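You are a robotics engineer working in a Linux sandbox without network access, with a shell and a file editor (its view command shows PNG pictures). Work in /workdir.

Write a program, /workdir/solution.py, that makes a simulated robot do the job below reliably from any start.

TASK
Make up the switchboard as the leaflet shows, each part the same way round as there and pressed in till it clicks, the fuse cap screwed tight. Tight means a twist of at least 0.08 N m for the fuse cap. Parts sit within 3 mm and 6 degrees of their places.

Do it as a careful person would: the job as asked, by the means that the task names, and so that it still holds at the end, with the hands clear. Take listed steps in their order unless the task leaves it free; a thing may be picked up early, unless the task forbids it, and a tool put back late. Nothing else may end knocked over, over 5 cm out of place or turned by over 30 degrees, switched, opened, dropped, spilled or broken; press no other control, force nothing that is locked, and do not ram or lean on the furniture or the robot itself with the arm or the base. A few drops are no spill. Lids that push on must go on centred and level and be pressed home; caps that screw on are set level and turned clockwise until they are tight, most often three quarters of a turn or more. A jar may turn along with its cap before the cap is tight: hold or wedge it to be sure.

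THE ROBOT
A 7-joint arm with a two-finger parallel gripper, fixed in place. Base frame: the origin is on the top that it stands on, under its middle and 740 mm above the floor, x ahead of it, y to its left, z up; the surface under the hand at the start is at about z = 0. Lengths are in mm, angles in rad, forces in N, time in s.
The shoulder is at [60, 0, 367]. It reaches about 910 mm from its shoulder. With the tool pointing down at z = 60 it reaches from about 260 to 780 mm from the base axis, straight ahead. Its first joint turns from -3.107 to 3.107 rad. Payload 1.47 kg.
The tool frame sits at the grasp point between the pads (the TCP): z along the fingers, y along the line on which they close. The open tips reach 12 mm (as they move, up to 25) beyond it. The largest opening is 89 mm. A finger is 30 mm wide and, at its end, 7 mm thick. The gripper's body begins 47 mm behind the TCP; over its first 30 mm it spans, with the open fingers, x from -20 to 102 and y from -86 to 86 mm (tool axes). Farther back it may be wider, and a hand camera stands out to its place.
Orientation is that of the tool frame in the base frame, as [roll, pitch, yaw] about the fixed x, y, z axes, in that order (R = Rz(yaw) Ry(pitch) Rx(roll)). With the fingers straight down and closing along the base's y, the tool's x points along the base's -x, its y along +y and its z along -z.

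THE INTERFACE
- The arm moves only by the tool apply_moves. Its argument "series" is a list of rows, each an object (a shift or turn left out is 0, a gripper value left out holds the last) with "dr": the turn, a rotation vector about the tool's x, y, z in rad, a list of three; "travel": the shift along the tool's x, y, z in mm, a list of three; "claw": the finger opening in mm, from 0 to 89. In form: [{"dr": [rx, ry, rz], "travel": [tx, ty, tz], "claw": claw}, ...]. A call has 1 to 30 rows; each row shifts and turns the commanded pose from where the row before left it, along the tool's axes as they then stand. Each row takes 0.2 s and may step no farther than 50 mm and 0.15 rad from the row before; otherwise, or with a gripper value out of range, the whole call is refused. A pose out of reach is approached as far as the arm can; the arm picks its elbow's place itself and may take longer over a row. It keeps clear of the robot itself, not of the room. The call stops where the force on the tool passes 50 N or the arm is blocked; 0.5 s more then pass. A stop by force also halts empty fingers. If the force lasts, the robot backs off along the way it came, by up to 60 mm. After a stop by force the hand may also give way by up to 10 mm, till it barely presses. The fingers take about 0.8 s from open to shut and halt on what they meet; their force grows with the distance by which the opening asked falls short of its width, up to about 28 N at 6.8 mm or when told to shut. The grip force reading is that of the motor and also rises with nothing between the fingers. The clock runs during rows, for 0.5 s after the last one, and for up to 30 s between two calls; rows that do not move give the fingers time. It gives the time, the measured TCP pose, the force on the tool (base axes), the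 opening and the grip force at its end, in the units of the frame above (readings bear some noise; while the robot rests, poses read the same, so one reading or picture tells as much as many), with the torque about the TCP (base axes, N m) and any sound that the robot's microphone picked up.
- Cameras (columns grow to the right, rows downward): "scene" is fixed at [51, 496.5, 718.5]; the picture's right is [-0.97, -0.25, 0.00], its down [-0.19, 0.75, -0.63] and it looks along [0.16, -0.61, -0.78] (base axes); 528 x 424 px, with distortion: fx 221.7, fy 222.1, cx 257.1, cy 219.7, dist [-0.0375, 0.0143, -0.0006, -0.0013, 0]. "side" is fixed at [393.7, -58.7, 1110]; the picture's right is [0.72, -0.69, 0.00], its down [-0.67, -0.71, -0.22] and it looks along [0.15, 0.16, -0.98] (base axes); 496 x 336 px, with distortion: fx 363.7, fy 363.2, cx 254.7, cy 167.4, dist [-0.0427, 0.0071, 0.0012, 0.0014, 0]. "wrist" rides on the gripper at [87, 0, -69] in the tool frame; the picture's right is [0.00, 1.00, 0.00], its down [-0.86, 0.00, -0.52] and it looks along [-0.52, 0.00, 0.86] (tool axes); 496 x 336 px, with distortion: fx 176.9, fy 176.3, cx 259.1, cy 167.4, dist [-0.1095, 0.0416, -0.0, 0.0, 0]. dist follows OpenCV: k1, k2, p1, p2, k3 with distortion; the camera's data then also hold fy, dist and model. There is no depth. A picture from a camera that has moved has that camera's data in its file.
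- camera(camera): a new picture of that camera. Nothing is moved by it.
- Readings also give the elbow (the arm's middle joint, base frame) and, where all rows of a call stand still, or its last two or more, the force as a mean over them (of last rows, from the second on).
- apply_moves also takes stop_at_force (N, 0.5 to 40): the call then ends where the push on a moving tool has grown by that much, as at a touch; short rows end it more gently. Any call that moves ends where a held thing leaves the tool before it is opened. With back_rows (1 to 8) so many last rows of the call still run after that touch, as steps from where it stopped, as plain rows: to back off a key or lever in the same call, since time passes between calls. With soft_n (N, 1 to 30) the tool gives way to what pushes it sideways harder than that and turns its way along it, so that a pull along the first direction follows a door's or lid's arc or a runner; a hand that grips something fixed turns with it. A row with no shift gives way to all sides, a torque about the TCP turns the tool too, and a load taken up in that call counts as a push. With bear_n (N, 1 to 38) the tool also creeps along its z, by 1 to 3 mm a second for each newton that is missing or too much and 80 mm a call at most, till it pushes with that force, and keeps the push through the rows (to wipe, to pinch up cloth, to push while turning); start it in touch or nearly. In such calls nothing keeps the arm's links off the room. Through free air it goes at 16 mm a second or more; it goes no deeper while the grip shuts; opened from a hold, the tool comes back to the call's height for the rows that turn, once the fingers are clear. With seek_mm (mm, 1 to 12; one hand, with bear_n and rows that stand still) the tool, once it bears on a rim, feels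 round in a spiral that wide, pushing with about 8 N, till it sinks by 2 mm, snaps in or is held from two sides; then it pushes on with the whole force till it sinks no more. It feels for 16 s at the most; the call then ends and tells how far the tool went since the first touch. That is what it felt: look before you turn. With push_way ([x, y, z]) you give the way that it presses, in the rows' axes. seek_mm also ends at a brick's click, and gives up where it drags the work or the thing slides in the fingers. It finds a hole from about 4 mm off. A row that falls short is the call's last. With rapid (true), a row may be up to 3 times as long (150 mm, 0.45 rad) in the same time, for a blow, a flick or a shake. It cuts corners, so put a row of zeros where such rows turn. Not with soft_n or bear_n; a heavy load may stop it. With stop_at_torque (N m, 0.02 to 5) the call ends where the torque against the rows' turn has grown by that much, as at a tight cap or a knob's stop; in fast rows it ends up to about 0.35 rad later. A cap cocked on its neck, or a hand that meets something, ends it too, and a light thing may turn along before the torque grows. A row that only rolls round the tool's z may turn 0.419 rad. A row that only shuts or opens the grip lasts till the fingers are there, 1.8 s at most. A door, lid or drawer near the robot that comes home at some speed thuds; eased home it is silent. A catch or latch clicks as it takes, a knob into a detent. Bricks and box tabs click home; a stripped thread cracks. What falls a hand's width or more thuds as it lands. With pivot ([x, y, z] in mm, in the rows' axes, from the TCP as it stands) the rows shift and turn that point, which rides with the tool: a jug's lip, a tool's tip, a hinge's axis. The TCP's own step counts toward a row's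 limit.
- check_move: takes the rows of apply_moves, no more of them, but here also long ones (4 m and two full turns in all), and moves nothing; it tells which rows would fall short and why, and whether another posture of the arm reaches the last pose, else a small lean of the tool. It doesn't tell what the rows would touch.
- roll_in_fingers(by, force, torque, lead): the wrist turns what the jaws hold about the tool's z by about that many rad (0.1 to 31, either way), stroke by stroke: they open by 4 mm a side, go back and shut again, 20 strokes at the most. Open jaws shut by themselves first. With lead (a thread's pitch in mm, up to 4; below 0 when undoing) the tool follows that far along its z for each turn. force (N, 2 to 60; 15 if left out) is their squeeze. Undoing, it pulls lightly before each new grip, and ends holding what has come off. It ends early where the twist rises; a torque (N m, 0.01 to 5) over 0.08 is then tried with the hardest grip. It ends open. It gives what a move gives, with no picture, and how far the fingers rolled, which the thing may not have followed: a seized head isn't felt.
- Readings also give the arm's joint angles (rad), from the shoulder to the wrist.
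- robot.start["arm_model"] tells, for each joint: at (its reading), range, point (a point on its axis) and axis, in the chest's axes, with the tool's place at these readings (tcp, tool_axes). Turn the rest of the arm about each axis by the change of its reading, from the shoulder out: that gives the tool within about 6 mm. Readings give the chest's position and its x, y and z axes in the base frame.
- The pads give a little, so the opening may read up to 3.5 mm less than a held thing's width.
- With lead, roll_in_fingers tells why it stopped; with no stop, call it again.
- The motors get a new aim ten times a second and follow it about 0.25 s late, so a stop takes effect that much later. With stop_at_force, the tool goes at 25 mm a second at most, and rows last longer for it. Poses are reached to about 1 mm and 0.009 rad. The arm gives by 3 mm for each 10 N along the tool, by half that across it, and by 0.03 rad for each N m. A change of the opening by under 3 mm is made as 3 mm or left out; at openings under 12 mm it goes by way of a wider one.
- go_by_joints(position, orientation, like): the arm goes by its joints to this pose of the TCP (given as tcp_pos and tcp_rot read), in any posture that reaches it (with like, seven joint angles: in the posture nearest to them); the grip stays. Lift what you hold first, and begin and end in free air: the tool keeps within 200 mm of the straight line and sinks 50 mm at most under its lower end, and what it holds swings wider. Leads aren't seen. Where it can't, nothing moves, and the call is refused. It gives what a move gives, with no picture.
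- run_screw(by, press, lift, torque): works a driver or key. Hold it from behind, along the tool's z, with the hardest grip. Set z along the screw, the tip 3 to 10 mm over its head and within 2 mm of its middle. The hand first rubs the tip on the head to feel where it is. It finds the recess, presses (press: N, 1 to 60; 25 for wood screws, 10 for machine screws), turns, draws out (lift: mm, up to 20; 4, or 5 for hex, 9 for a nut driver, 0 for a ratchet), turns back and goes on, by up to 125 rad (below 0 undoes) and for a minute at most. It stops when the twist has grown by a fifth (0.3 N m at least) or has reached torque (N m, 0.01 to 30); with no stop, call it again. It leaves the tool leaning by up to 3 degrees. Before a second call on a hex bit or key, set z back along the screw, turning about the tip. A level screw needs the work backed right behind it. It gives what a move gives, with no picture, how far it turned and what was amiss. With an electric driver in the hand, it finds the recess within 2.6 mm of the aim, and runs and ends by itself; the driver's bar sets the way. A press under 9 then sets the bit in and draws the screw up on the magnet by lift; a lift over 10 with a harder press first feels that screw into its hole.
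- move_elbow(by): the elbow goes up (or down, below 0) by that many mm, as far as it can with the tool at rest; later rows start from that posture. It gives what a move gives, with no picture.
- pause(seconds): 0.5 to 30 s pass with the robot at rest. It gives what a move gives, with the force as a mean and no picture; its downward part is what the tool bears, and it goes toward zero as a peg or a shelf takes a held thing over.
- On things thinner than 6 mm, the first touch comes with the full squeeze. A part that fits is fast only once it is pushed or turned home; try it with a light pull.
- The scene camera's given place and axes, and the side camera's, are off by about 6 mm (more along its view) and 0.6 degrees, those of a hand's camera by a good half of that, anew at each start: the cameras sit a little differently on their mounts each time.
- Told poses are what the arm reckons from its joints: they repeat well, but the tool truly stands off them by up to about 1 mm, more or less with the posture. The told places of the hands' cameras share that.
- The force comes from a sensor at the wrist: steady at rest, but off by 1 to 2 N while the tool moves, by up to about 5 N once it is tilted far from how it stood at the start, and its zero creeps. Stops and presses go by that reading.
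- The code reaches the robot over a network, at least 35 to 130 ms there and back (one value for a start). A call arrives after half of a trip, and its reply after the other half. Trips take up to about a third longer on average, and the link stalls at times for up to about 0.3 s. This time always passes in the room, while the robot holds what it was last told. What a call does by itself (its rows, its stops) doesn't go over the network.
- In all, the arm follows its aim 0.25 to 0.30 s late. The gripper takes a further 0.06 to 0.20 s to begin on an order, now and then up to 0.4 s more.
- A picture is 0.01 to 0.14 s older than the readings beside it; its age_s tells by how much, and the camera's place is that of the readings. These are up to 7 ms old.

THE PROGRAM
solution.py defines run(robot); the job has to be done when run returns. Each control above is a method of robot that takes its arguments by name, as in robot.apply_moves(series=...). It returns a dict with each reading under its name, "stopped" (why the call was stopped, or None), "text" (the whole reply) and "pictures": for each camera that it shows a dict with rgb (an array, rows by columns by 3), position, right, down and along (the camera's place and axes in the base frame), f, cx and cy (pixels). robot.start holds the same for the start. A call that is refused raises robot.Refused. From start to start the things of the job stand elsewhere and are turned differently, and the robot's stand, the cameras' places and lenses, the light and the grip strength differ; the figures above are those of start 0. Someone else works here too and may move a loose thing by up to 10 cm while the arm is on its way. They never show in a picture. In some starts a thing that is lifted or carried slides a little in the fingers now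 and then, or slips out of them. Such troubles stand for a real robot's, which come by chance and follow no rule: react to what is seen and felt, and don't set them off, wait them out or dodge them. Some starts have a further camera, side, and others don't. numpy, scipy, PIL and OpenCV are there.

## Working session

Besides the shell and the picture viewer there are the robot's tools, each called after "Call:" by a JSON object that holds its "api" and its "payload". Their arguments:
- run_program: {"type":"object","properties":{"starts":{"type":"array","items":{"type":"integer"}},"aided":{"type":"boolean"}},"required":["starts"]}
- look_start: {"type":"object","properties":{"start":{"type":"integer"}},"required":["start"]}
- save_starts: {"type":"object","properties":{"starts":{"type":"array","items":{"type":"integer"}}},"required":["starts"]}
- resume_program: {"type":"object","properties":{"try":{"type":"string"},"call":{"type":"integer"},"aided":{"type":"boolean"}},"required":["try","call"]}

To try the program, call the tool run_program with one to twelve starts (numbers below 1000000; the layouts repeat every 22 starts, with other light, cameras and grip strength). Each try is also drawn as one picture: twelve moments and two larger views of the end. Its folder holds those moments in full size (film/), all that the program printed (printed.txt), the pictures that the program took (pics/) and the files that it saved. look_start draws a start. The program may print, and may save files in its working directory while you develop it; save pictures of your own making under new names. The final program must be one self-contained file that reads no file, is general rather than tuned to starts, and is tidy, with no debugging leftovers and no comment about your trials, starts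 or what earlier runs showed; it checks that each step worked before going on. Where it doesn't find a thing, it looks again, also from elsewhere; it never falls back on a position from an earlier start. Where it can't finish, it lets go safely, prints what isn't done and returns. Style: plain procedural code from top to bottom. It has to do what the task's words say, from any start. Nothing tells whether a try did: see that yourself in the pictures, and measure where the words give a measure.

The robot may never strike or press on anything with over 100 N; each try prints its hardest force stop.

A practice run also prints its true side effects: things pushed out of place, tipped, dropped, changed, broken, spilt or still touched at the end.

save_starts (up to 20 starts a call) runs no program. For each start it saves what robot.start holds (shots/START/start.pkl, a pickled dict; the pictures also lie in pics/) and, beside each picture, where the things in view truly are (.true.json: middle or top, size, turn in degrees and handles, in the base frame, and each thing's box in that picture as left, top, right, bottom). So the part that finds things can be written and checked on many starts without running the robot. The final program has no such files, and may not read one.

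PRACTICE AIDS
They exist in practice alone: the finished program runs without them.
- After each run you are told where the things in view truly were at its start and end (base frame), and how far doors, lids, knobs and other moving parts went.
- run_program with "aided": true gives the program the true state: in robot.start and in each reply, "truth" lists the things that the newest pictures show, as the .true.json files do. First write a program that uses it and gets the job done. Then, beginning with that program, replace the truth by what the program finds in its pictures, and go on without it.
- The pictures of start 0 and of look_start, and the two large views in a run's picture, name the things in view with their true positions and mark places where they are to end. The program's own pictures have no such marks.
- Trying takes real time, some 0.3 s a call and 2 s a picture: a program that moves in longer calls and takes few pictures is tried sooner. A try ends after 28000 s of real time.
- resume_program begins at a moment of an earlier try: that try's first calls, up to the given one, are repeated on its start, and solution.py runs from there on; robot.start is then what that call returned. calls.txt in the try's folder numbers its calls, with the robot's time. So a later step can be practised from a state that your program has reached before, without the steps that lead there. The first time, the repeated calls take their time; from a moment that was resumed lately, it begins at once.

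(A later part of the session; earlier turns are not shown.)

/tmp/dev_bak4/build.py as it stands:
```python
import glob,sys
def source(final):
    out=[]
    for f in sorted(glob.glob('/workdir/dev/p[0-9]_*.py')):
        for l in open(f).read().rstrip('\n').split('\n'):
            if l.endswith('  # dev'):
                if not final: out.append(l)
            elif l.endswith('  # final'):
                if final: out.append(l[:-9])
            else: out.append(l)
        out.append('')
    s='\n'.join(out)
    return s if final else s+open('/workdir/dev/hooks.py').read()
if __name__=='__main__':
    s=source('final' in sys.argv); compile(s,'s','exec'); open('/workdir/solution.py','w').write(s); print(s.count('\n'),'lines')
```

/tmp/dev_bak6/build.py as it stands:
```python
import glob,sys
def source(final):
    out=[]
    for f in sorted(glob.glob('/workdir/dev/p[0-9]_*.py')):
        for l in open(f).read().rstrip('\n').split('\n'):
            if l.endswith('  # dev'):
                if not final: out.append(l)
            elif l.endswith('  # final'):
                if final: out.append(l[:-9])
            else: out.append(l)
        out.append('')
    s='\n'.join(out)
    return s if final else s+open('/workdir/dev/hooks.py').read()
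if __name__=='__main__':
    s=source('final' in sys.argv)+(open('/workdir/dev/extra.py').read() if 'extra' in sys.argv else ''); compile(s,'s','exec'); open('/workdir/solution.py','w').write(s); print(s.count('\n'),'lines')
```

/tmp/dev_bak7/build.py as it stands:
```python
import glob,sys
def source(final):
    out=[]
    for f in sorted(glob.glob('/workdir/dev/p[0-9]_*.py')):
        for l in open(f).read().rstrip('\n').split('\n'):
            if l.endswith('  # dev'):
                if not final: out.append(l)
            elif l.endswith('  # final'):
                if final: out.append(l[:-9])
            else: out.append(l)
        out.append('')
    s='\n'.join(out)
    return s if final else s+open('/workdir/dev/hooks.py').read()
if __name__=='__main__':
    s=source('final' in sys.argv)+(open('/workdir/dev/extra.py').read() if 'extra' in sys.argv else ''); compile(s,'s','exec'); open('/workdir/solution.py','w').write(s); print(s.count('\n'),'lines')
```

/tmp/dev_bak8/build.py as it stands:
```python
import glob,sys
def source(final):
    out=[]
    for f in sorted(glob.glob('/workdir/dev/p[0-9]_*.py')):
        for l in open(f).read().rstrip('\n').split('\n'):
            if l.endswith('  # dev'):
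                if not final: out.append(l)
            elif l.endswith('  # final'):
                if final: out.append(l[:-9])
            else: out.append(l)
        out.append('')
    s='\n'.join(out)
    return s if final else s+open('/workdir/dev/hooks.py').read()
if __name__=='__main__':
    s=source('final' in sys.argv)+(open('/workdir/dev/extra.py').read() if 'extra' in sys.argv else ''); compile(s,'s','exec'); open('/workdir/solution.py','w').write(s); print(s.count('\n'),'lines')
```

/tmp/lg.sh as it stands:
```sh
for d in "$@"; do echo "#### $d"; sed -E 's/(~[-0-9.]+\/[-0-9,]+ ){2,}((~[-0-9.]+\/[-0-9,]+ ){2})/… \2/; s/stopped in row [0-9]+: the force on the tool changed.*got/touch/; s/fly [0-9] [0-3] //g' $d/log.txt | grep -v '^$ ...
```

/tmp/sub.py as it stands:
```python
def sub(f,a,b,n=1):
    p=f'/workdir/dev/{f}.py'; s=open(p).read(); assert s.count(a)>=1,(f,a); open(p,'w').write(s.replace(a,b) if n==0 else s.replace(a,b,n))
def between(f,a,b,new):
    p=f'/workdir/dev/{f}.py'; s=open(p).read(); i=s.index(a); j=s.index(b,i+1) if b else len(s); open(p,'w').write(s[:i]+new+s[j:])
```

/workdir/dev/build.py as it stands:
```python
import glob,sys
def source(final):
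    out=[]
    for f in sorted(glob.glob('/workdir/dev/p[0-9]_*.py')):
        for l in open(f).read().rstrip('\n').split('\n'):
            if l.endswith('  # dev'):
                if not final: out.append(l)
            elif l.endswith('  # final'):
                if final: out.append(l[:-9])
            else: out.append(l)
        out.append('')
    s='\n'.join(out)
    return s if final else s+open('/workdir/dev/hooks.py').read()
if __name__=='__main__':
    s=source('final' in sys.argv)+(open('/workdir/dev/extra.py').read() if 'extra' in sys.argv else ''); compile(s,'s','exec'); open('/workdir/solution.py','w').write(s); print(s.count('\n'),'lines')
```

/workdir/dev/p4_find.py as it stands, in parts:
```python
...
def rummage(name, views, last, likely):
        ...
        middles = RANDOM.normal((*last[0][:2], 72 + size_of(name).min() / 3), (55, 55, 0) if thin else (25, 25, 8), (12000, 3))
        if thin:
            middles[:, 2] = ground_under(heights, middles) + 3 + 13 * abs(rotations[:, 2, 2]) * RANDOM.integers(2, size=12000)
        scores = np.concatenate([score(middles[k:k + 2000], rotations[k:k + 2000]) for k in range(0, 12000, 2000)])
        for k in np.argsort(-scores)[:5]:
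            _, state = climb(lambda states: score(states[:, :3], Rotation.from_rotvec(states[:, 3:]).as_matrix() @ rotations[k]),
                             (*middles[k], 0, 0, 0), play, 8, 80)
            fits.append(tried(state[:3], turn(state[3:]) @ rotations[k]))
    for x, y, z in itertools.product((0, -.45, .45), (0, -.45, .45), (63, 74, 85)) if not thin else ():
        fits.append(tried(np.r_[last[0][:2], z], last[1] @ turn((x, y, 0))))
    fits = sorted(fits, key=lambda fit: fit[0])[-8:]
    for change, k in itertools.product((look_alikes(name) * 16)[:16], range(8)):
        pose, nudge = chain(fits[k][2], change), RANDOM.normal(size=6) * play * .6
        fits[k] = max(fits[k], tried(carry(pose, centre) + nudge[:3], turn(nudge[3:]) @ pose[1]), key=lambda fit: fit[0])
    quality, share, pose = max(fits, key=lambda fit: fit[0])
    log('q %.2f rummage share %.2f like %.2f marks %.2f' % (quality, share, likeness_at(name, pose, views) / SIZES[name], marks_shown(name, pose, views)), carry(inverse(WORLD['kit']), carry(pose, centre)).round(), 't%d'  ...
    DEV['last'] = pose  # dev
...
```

View /tmp/a.png

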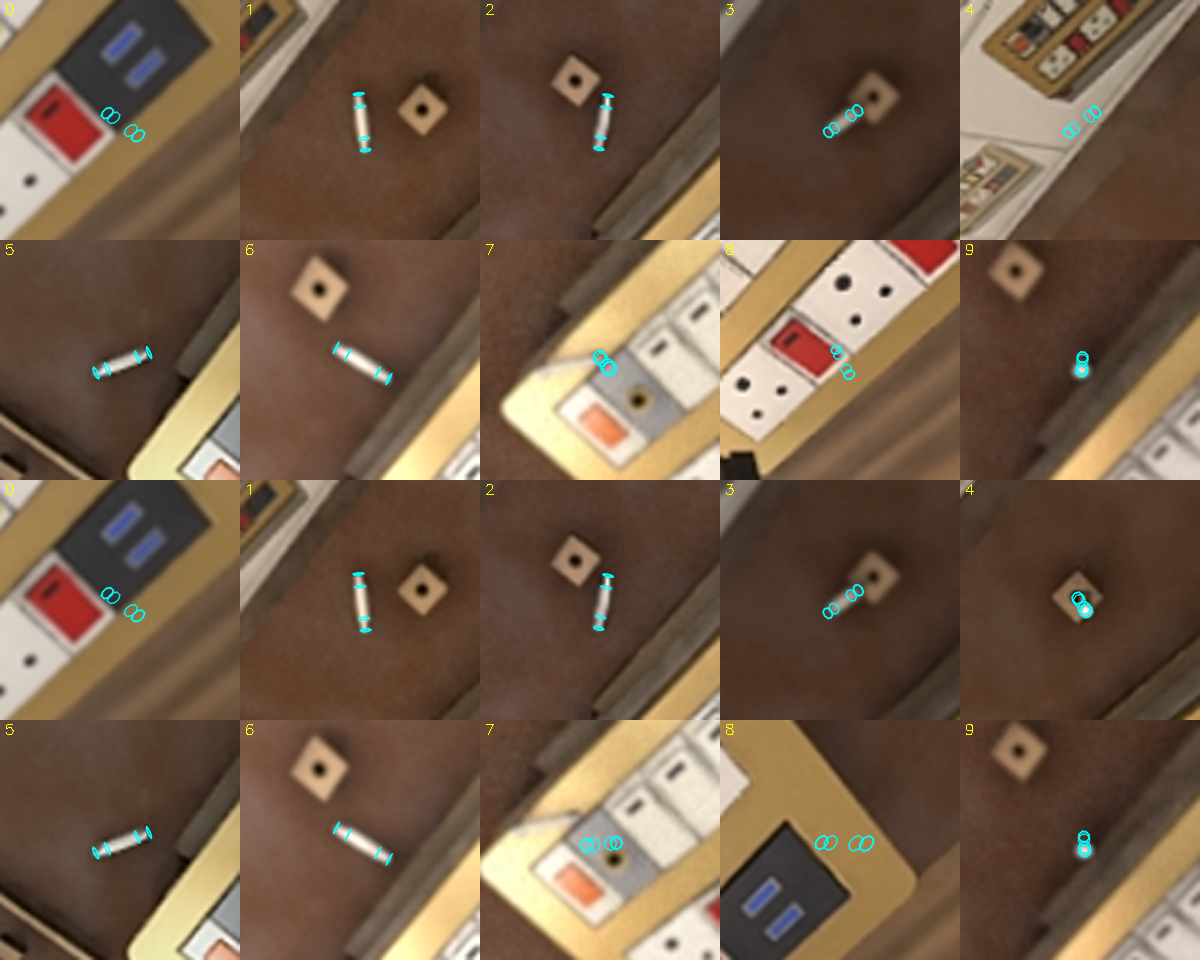

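```bash
cd /workdir; cat > /tmp/e6.py <<'E'
exec(open('/tmp/sub.py').read())
sub('p4_find','''(0, -.45, .45), (63, 74, 85)) if not thin else ():''','''(0, -.45, .45), (28, 40) if thin else (63, 74, 85)):''')
E
python3 /tmp/e6.py; python3 dev/build.py; sed -n 186,201p runs/030_start76/calls.txt | cut -c1-150; echo /workdir/runs/030_start76/drop.pkl > dev/resume.txt
```

```text
1901 lines
186 260.7 s camera
187 264.1 s apply_moves
188 266.1 s apply_moves
189 267.6 s apply_moves
190 268.9 s go_by_joints
191 270.3 s go_by_joints
192 271.2 s apply_moves
193 271.3 s camera
194 272.5 s apply_moves
195 273.6 s apply_moves
196 274.7 s apply_moves
197 276.1 s apply_moves
198 277.6 s go_by_joints
199 278.5 s apply_moves
200 278.6 s camera
201 281.0 s go_by_joints
```

Call:
{"api": "resume_program", "payload": {"try": "030_start76", "call": 200, "aided": true}}

```text
start 76: the program ran to its end; ended at 649 s after 239 calls; force stops 0; side effects: none; picture: runs/031_start76/film.png
truly, at the start (base frame, mm): neutral bar middle [492.0, 55.0, 21.0], turned 146.0 degrees; earth bar middle [581.0, 3.0, 21.0], turned -23.0 degrees; grey grid middle [337.0, 216.0, 26.0], turned -45.0 degrees; indicator lamp middle [239.0, 141.0, 29.0], turned -45.0 degrees; fuse holder middle [547.0, -167.0, 30.0], turned -45.0 degrees; light switch middle [314.0, 66.0, 30.0], turned -45.0 degrees; light switch middle [202.0, 179.0, 30.0], turned -45.0 degrees; light switch middle [600.0, 47.0, 30.0], turned -137.0 degrees; bell push middle [585.0, -225.0, 30.0], turned -153.0 degrees; fan regulator middle [318.0, -136.0, 26.0], turned 142.0 degrees; socket module middle [255.0, 15.0, 28.0], turned -45.0 degrees; socket module middle [653.0, -401.0, 24.0], turned 100.0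 degrees; charger module middle [488.0, -211.0, 28.0], turned -116.0 degrees; power switch middle [276.0, 104.0, 30.0], turned -45.0 degrees; power switch middle [663.0, -313.0, 30.0], turned 88.0 degrees; gold face plate middle [697.0, -144.0, 28.0], turned -45.0 degrees
truly, at the end (base frame, mm): cartridge fuse middle [533.0, 52.0, 28.0], turned -45.0 degrees; neutral bar middle [393.0, -18.0, 25.0], turned 135.0 degrees; earth bar middle [463.0, -89.0, 25.0], turned -45.0 degrees; grey grid middle [428.0, -54.0, 59.0], turned -45.0 degrees; indicator lamp middle [394.0, 29.0, 61.0], turned -45.0 degrees; fuse holder middle [410.0, 12.0, 61.0], turned -45.0 degrees; light switch middle [427.0, -4.0, 61.0], turned -45.0 degrees; light switch middle [461.0, -38.0, 62.0], turned -45.0 degrees; light switch middle [444.0, -21.0, 62.0], turned -45.0 degrees; bell push middle [477.0, -54.0, 62.0], turned -45.0 degrees; fan regulator middle [318.0, -137.0, 26.0], turned 141.0 degrees; socket module middle [255.0, 15.0, 28.0], turned -45.0 degrees; socket module middle [654.0, -402.0, 23.0], turned 101.0 degrees; charger module middle [488.0, -211.0, 28.0], turned -116.0 degrees; power switch middle [277.0, 104.0, 30.0], turned -45.0 degrees; power switch middle [663.0, -313.0, 30.0], turned 88.0 degrees
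fitted 9
```

```bash
cd /workdir; W=330 bash /tmp/lg.sh runs/031_start76; echo /workdir/runs/030_start68/drop.pkl > dev/resume.txt
```

```text
#### runs/031_start76
#0 missed fuse holder
#1 #2 #3 q 0.95 rummage share 0.73 like -0.35 marks 0.80 [-59.  36.  71.] t17
== 4 fuse holder t=288.5 real 407
#4 #5 inspect fuse holder {'fuse holder': 1.59}
    moved 0.8 0.6° t17 true fuse holder e[-1.  -0.8] yaw 180 tilt 20 foot 51
take fuse holder stage 0 cost 0.4 lean 17 open 73
#6 inspect fuse holder {'fuse holder': 1.64}
    moved 1.1 1.2° t18 true fuse holder e[-1.2 -1. ] yaw 179 tilt 20 foot 51
grasp True [ 0.2 -0.2 -0.2] 45.1 of 45.0
#7 grip 0.43 0.41  [-1.1 -0.1 -1.2] [-0. -2.  1.] set down [ 0.5 -0.3 -0.2] touch
#8 inspect fuse holder {'fuse holder': 1.74, 'light switch': 1.38}
    moved 0.3 0.1° t0 true fuse holder e[-1.8 -1.2] yaw -180 tilt 0 foot 12
take fuse holder fit cost 0.2 lean 0 open 55
#9 inspect fuse holder {'fuse holder': 1.72, 'light switch': 1.32}
    moved 0.4 0.1° t0 true fuse holder e[-1.9 -1.5] yaw -180 tilt 0 foot 12
grasp True [-0.3  0.1  0.5] 44.8 of 45.0
#10 grip 0.53 0.53  [-0.9  0.2 -0.2] [-0. -0.  1.] board 0.64 [-0.3 -0.9] 0.09 floor 5.5 probe 20.4 True seek 6.9 [ 0.6 -1.1] ~1.3/-2,-0,5 no click
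thumb 5.8 … ~2.7/-2,-1,10 ~1.9/-3,0,13 click
thumb lift -1.1
#11      true fuse holder e[-1.6 -1.8] yaw 0 tilt 0 foot 43
== 5 light switch t=401.3 real 563
take light switch fit cost 0.3 lean 0 open 62
#12 inspect light switch {'light switch': 1.67, 'bell push': 1.62, 'power switch': 1.61}
    moved 2.1 0.4° t0 true light switch e[-2.5 -0.6] yaw -1 tilt 0 foot 12
grasp True [ 0.4 -0.5  0.4] 45.1 of 45.0
#13 grip -0.06 0.59 SLID [-1.8  0.1  5.1] [-0. -1.  0.] board 0.75 [-0.6 -0.2] 0.03 floor 0.5 probe 20.5 True seek 12.9 [-1.2  1.1] … ~1.1/-2,1,10 ~-0.9/-2,1,9 click
#14      true light switch e[-1. -1.] yaw 0 tilt 0 foot 43
== 6 light switch t=440.1 real 638
take light switch fit cost 0.4 lean 0 open 62
#15 inspect light switch {'light switch': 1.28}
    moved 0.8 0.8° t0 true light switch e[-0.6  0.8] yaw -0 tilt 0 foot 12
grasp True [-0.1 -0.9 -0.7] 44.8 of 45.0
#16 grip 0.57 0.56  [-1.6 -0.4  1.9] [-0.  1. -1.] board 0.79 [-0.5 -0.9] 0.06 floor 6.5 probe 21.6 True seek 8.3 [0.5 0.5] ~1.6/-2,-0,5 ~1.4/-3,0,7 no click
thumb 6.2 … ~3.2/-2,-0,10 ~2.4/-2,0,10 click
thumb lift -0.6
#17      true light switch e[-2.2 -2.3] yaw -1 tilt 1 foot 43
== 7 light switch t=494.8 real 734
#18 #19 inspect light switch {'light switch': 1.81, 'bell push': 1.71, 'power switch': 1.69}
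    moved 0.4 0.0° t0 true light switch e[-0.6 -0.5] yaw -0 tilt 0 foot 12
take light switch stage 0 cost 0.3 lean 9 open 40
#20 inspect light switch {'light switch': 1.45, 'bell push': 1.25}
    moved 0.2 0.0° t0
grasp True [0.2 0.3 0.5] 0.0 of 23.0
#21 #22 inspect light switch {}
missed light switch
#23 #24 #25 take light switch fit cost 0.3 lean 0 open 62
#26 inspect light switch {'light switch': 1.68, 'bell push': 1.64, 'power switch': 1.63}
    moved 1.3 0.7° t0 true light switch e[-1.2 -0.3] yaw -0 tilt 0 foot 12
grasp True [0.1 0.1 0.1] 44.8 of 45.0
#27 grip 0.60 0.58  [-1.2 -0.3  0.6] [ 0. -1. -0.] board 0.83 [ 0.1 -0.2] 0.19 floor 6.0 probe 20.6 True seek 13.4 [-0.3 -0.1] ~5.0/-1,0,2 ~2.1/-1,0,3 ~0.9/-3,1,6 no click
thumb 5.8 … ~7.1/-4,1,15 ~2.4/-2,0,10 click
thumb lift -0.6
#28      true light switch e[-1.5 -0.9] yaw 0 tilt 2 foot 43
== 8 bell push t=592.9 real 886
take bell push fit cost 0.4 lean 0 open 62
#29 inspect bell push {'bell push': 1.66}
    moved 0.2 0.1° t0 true bell push e[-1.3 -0.1] yaw -0 tilt 0 foot 12
grasp True [0.  0.  0.2] 44.8 of 45.0
#30 grip 0.55 0.56  [-2.1  0.1  1.7] [-0.  0.  0.] board 0.91 [-0.2 -0.3] 0.01 floor 6.0 probe 20.6 True seek 7.3 [0.5 1.4] ~1.2/-1,0,2 ~1.2/-3,0,7 no click
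thumb 5.4 … ~6.8/-6,2,16 ~2.6/-3,0,10 click
thumb lift -0.4
#31      true bell push e[-1.5 -1.7] yaw 0 tilt 1 foot 44
END t=649 real 998
```

Call:
{"api": "resume_program", "payload": {"try": "030_start68", "call": 264, "aided": true}}

```text
start 68: the program ran to its end; ended at 1014 s after 444 calls; force stops 1, the hardest at 52 N; side effects: none; picture: runs/032_start68/film.png
truly, at the start (base frame, mm): neutral bar middle [573.0, 47.0, 21.0], turned 18.0 degrees; earth bar middle [639.0, -109.0, 21.0], turned -84.0 degrees; grey grid middle [407.0, 146.0, 26.0], turned -45.0 degrees; indicator lamp middle [310.0, 71.0, 29.0], turned -45.0 degrees; fuse holder middle [618.0, -238.0, 30.0], turned -45.0 degrees; light switch middle [385.0, -4.0, 30.0], turned -45.0 degrees; light switch middle [232.0, 160.0, 30.0], turned -1.0 degrees; light switch middle [655.0, -275.0, 30.0], turned -45.0 degrees; bell push middle [693.0, -313.0, 30.0], turned -45.0 degrees; fan regulator middle [390.0, -223.0, 20.0], turned 69.0 degrees; socket module middle [326.0, -56.0, 28.0], turned -45.0 degrees; socket module middle [607.0, -476.0, 16.0], turned 51.0 degrees; charger module middle [459.0, -312.0, 16.0], turned -163.0 degrees; power switch middle [550.0, -17.0, 30.0], turned 27.0 degrees; power switch middle [756.0, -398.0, 30.0], turned 22.0 degrees; gold face plate middle [768.0, -215.0, 28.0], turned -45.0 degrees
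truly, at the end (base frame, mm): cartridge fuse middle [604.0, -19.0, 28.0], turned -45.0 degrees; neutral bar middle [463.0, -89.0, 25.0], turned 135.0 degrees; earth bar middle [534.0, -160.0, 25.0], turned -45.0 degrees; grey grid middle [499.0, -124.0, 59.0], turned -45.0 degrees; indicator lamp middle [464.0, -42.0, 61.0], turned -45.0 degrees; fuse holder middle [481.0, -59.0, 62.0], turned -45.0 degrees; light switch middle [515.0, -92.0, 61.0], turned -45.0 degrees; light switch middle [531.0, -108.0, 61.0], turned -45.0 degrees; light switch middle [498.0, -75.0, 62.0], turned -45.0 degrees; bell push middle [548.0, -125.0, 61.0], turned -45.0 degrees; fan regulator middle [572.0, -150.0, 63.0], turned -45.0 degrees; socket module middle [425.0, -98.0, 59.0], turned -45.0 degrees; socket module middle [474.0, -148.0, 59.0], turned -45.0 degrees; charger module middle [524.0, -198.0, 59.0], turned 135.0 degrees; power switch middle [450.0, -123.0, 62.0], turned -45.0 degrees; power switch middle [499.0, -173.0, 62.0], turned -45.0 degrees
fitted 16
```

```bash
cd /workdir; W=330 bash /tmp/lg.sh runs/032_start68
```

```text
#### runs/032_start68
#0 missed light switch
#1 #2 #3 q 0.90 rummage share 0.74 like -0.22 marks 0.56 [-10.  36.  70.] t28
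== 6 light switch t=380.9 real 521
#4 #5 inspect light switch {'light switch': 1.72}
    moved 1.5 2.2° t28 true light switch e[ 0.7 -1.3] yaw 2 tilt 30 foot 46
take light switch stage 0 cost 0.7 lean 3 open 51
#6 inspect light switch {'light switch': 1.69}
    moved 0.5 0.5° t28 true light switch e[ 0.8 -1.3] yaw 2 tilt 30 foot 46
grasp True [ 0.  -0.3  0.3] 23.6 of 23.0
#7 grip 0.12 0.17  [-6.8  0.1 -3.6] [ -0. -12.   2.] set down [ 0.5 -0.1  0.4] touch
#8 inspect light switch {'light switch': 1.77, 'knob': 1.23, 'bell push': 1.77, 'power switch': 1.77}
    moved 2.2 2.0° t0 true light switch e[-0.9  0.1] yaw -1 tilt 0 foot 0
take light switch fit cost 0.2 lean 0 open 62
#9 inspect light switch {'light switch': 1.64, 'power switch': 1.36}
    moved 0.3 0.7° t0 true light switch e[-0.8  0.3] yaw -1 tilt 0 foot 0
grasp True [-0.6 -0.  -0.6] 44.8 of 45.0
#10 grip 0.44 0.57  [-1.8  1.   1.8] [ 0.  1. -0.] board 0.79 [0.  0.1] -0.15 floor 6.5 probe 16.4 False … ~1.8/0,0,4 ~0.8/-2,1,7 no click
thumb 6.2 … ~3.8/-3,0,10 ~2.2/-2,0,10 click
thumb lift -0.8
#11      true light switch e[-1.4 -1.2] yaw -0 tilt 1 foot 43
== 7 light switch t=492.8 real 629
take light switch fit cost 0.4 lean 0 open 62
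#12 inspect light switch {'light switch': 1.7, 'bell push': 1.63, 'power switch': 1.63}
    moved 0.4 0.0° t0 true light switch e[ 0.3 -0.9] yaw 0 tilt 0 foot 12
grasp True [-0.1  0.5 -0.4] 44.8 of 45.0
#13 grip 0.54 0.54  [-1.  -0.7  0.7] [0. 1. 0.] board 0.84 [0.2 0.4] -0.18 floor 6.5 probe 16.9 False … ~1.1/-1,0,4 ~0.5/-3,0,6 no click
thumb 6.4 … ~6.8/-5,0,17 ~2.2/-2,-0,10 click
thumb lift -0.8
#14      true light switch e[-0.3 -0.9] yaw -0 tilt 1 foot 43
== 8 bell push t=540.2 real 696
take bell push fit cost 0.3 lean 0 open 62
#15 inspect bell push {'bell push': 1.71}
    moved 0.3 0.6° t0 true bell push e[-0.7  0.4] yaw -1 tilt 0 foot 12
grasp True [-0.3 -0.4  0.1] 44.8 of 45.0
#16 grip 0.54 0.55  [-1.7  0.8  1.6] [-0.  1.  0.] board 0.90 [-0.   0.5] -0.17 floor 6.0 probe 20.9 True seek 13.9 [ 0.4 -0.8] ~7.4/-3,1,5 no click
thumb 12.3 … ~3.5/-1,0,10 ~2.2/-2,0,11 click
thumb lift -0.8
#17      true bell push e[-1.1  0.5] yaw -0 tilt 0 foot 43
== 9 fan regulator t=591.2 real 774
take fan regulator fit cost 0.1 lean 0 open 62
#18 inspect fan regulator {'fan regulator': 1.46, 'charger': 1.49, 'socket': 1.25}
    moved 0.8 0.4° t0 true fan regulator e[ 0.7 -0.5] yaw 1 tilt 0 foot 0
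grasp True [ 0.3 -1.2  1. ] 44.8 of 45.0
#19 grip 0.28 0.38  [ 2.2  0.5 -1.3] [2. 1. 1.] board 0.98 [ 0.1 -0.1] -0.34 floor 5.0 probe 20.7 True seek 3.8 [-0.6  0.8] no click
thumb 1.9 … ~4.1/-4,1,14 ~3.5/-5,1,17 click
thumb lift 0.5
#20      true fan regulator e[-1.  -0.3] yaw -0 tilt 0 foot 43
== 10 socket t=641.8 real 841
take socket fit cost -0.1 lean 0 open 62
#21 inspect socket {'socket': 1.76, 'charger': 1.35}
    moved 0.3 0.4° t0 true socket module e[-0.8 -0.4] yaw -0 tilt 0 foot 12
grasp True [-0.2  0.2  0.2] 44.8 of 45.0
#22 grip 0.61 0.62  [ 0.1  0.4 -0.3] [-0.  0.  1.] board 0.82 [ 0.2 -0.1] -0.39 floor 6.0 probe 16.2 False ~6.9/0,0,0 ~4.0/0,-0,0 ~0.3/-0,-0,-0 no click
thumb 1.6 … ~4.1/-3,2,16 ~3.4/-4,0,16 click
thumb lift 0.4
#23      true socket module e[-0.1 -0.4] yaw -0 tilt 0 foot 43
== 11 socket t=686.2 real 899
#24 #25 inspect socket {'socket': 1.8, 'charger': 1.39}
    moved 1.1 0.1° t0 true socket module e[-0.2  0.6] yaw 0 tilt 0 foot 0
take socket stage 0 cost 0.3 lean 9 open 63
#26 inspect socket {'socket': 1.78, 'charger': 1.38}
    moved 0.1 0.0° t0 true socket module e[-0.2  0.5] yaw 0 tilt 0 foot 0
grasp True [0.3 0.4 0.2] 46.4 of 46.5
#27 grip 0.49 0.50  [-1.2 -0.1  1.4] [ 0. -2.  0.] set down [-0.8  0.5  1.1] touch
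#28 inspect socket {'socket': 1.77, 'charger': 1.3}
    moved 0.5 0.1° t0 true socket module e[-0.7 -0.3] yaw -0 tilt 0 foot 0
take socket fit cost 0.0 lean 0 open 62
#29 inspect socket {'socket': 1.74, 'charger': 1.28}
    moved 1.3 0.1° t0 true socket module e[ 0.5 -0.4] yaw -0 tilt 0 foot 0
grasp True [-0.3  0.5  0.5] 44.8 of 45.0
#30 grip 0.62 0.62  [-0.  -0.5 -0.6] [ 0. -1.  0.] board 0.84 [0.1 0.1] -0.35 floor 5.5 probe 20.2 True seek 4.2 [-0.5 -0.2] no click
thumb 1.4 … ~4.0/-6,2,15 ~3.1/-6,1,17 click
thumb lift 0.1
#31      true socket module e[-1.1  0.1] yaw -0 tilt 0 foot 43
== 12 charger t=766.7 real 999
take charger fit cost -0.0 lean 0 open 62
#32 inspect charger {'charger': 1.63}
    moved 1.0 0.3° t0 true charger module e[-0.6 -0.7] yaw -0 tilt 0 foot 0
grasp True [0.8 0.1 0.5] 44.8 of 45.0
#33 grip 0.42 0.68 SLID [-0.7  0.5  2.7] [0. 1. 1.] board 0.91 [0.2 0.4] -0.24 floor 3.0 probe 20.4 True seek 1.6 [1.3 0.1] no click
thumb 0.8 … ~3.4/-4,3,15 ~2.5/-6,3,18 click
thumb lift -0.5
#34      true charger module e[-1.1  0.2] yaw 180 tilt 0 foot 43
== 13 power switch t=814.9 real 1061
take power switch fit cost 2.4 lean 0 open 62
#35 inspect power switch {'power switch': 1.65}
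    moved 1.0 0.9° t0 true power switch e[ 0.1 -0.4] yaw -0 tilt 0 foot 12
grasp True [ 0.   0.3 -0.2] 44.8 of 45.0
#36 grip 0.60 0.60  [-1.6  0.1  1.3] [-0. -1.  0.] board 0.89 [0.2 0.4] -0.13 floor 15.0 probe 18.8 True ~2.8/-2,0,5 no click
thumb 13.1 … ~4.1/-2,2,12 ~2.7/-0,2,12 click
thumb lift -0.3
#37      true power switch e[-1.5 -0.3] yaw -0 tilt 2 foot 43
== 14 power switch t=862.5 real 1136
#38 #39 inspect power switch {'power switch': 1.67}
    moved 0.4 0.0° t0 true power switch e[-0.9  0.2] yaw -0 tilt 0 foot 12
take power switch stage 0 cost 0.6 lean 36 open 40
#40 inspect power switch {'power switch': 1.68}
    moved 0.1 0.2° t0 true power switch e[-0.9  0.3] yaw -0 tilt 0 foot 12
grasp True [-0.8  0.6  0.3] 22.8 of 23.0
#41 grip 0.20 0.20  [-6.  -0.9 -3.9] [-0. -5. -0.] set down [-0.3 -0.2  0.4] touch
#42 inspect power switch {'power switch': 1.54}
    moved 0.8 0.2° t0 true power switch e[-1.2  0.4] yaw 0 tilt 0 foot 0
take power switch fit cost 2.2 lean 0 open 62
#43 inspect power switch {'power switch': 1.63}
    moved 0.8 0.2° t0 true power switch e[-0.6 -0.2] yaw 0 tilt 0 foot 0
grasp True [-0.7  0.7 -0. ] 44.8 of 45.0
#44 grip 0.54 0.54  [-0.5 -0.5  1.3] [ 0.  3. -0.] board 0.89 [1.1 0.3] -0.11 floor 15.0 probe 20.1 True seek 13.7 [-0.2 -0.7] no click
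thumb 13.0 … ~7.3/-4,3,14 ~3.3/-2,1,10 click
thumb lift 0.3
#45      true power switch e[-0.1  0.3] yaw -0 tilt 3 foot 43
== 15 face plate t=954.6 real 1253
#46 #47 board 0.99 [1.  0.2] 0.12      true grey grid e[-0.1  0.3] yaw 0 tilt 0 foot 52
take face plate fit cost 2.3 lean 0 open 38
#48 face plate scatter 0 share 0.90
grasp True [-0.   0.1  0.8] 21.3 of 21.5
#49 grip 0.88 0.88  [-0.7  0.6  0.7] [0. 0. 0.] floor 6.5 probe 9.9 True seek 6.9 [-1.5  1. ] thumb 0.3 … ~2.7/-7,1,20 ~2.0/-7,1,23 click
thumb lift -1.0
#50      true grey grid e[-0.1 -1.1] yaw 0 tilt 0 foot 52
END t=1014 real 1332
```

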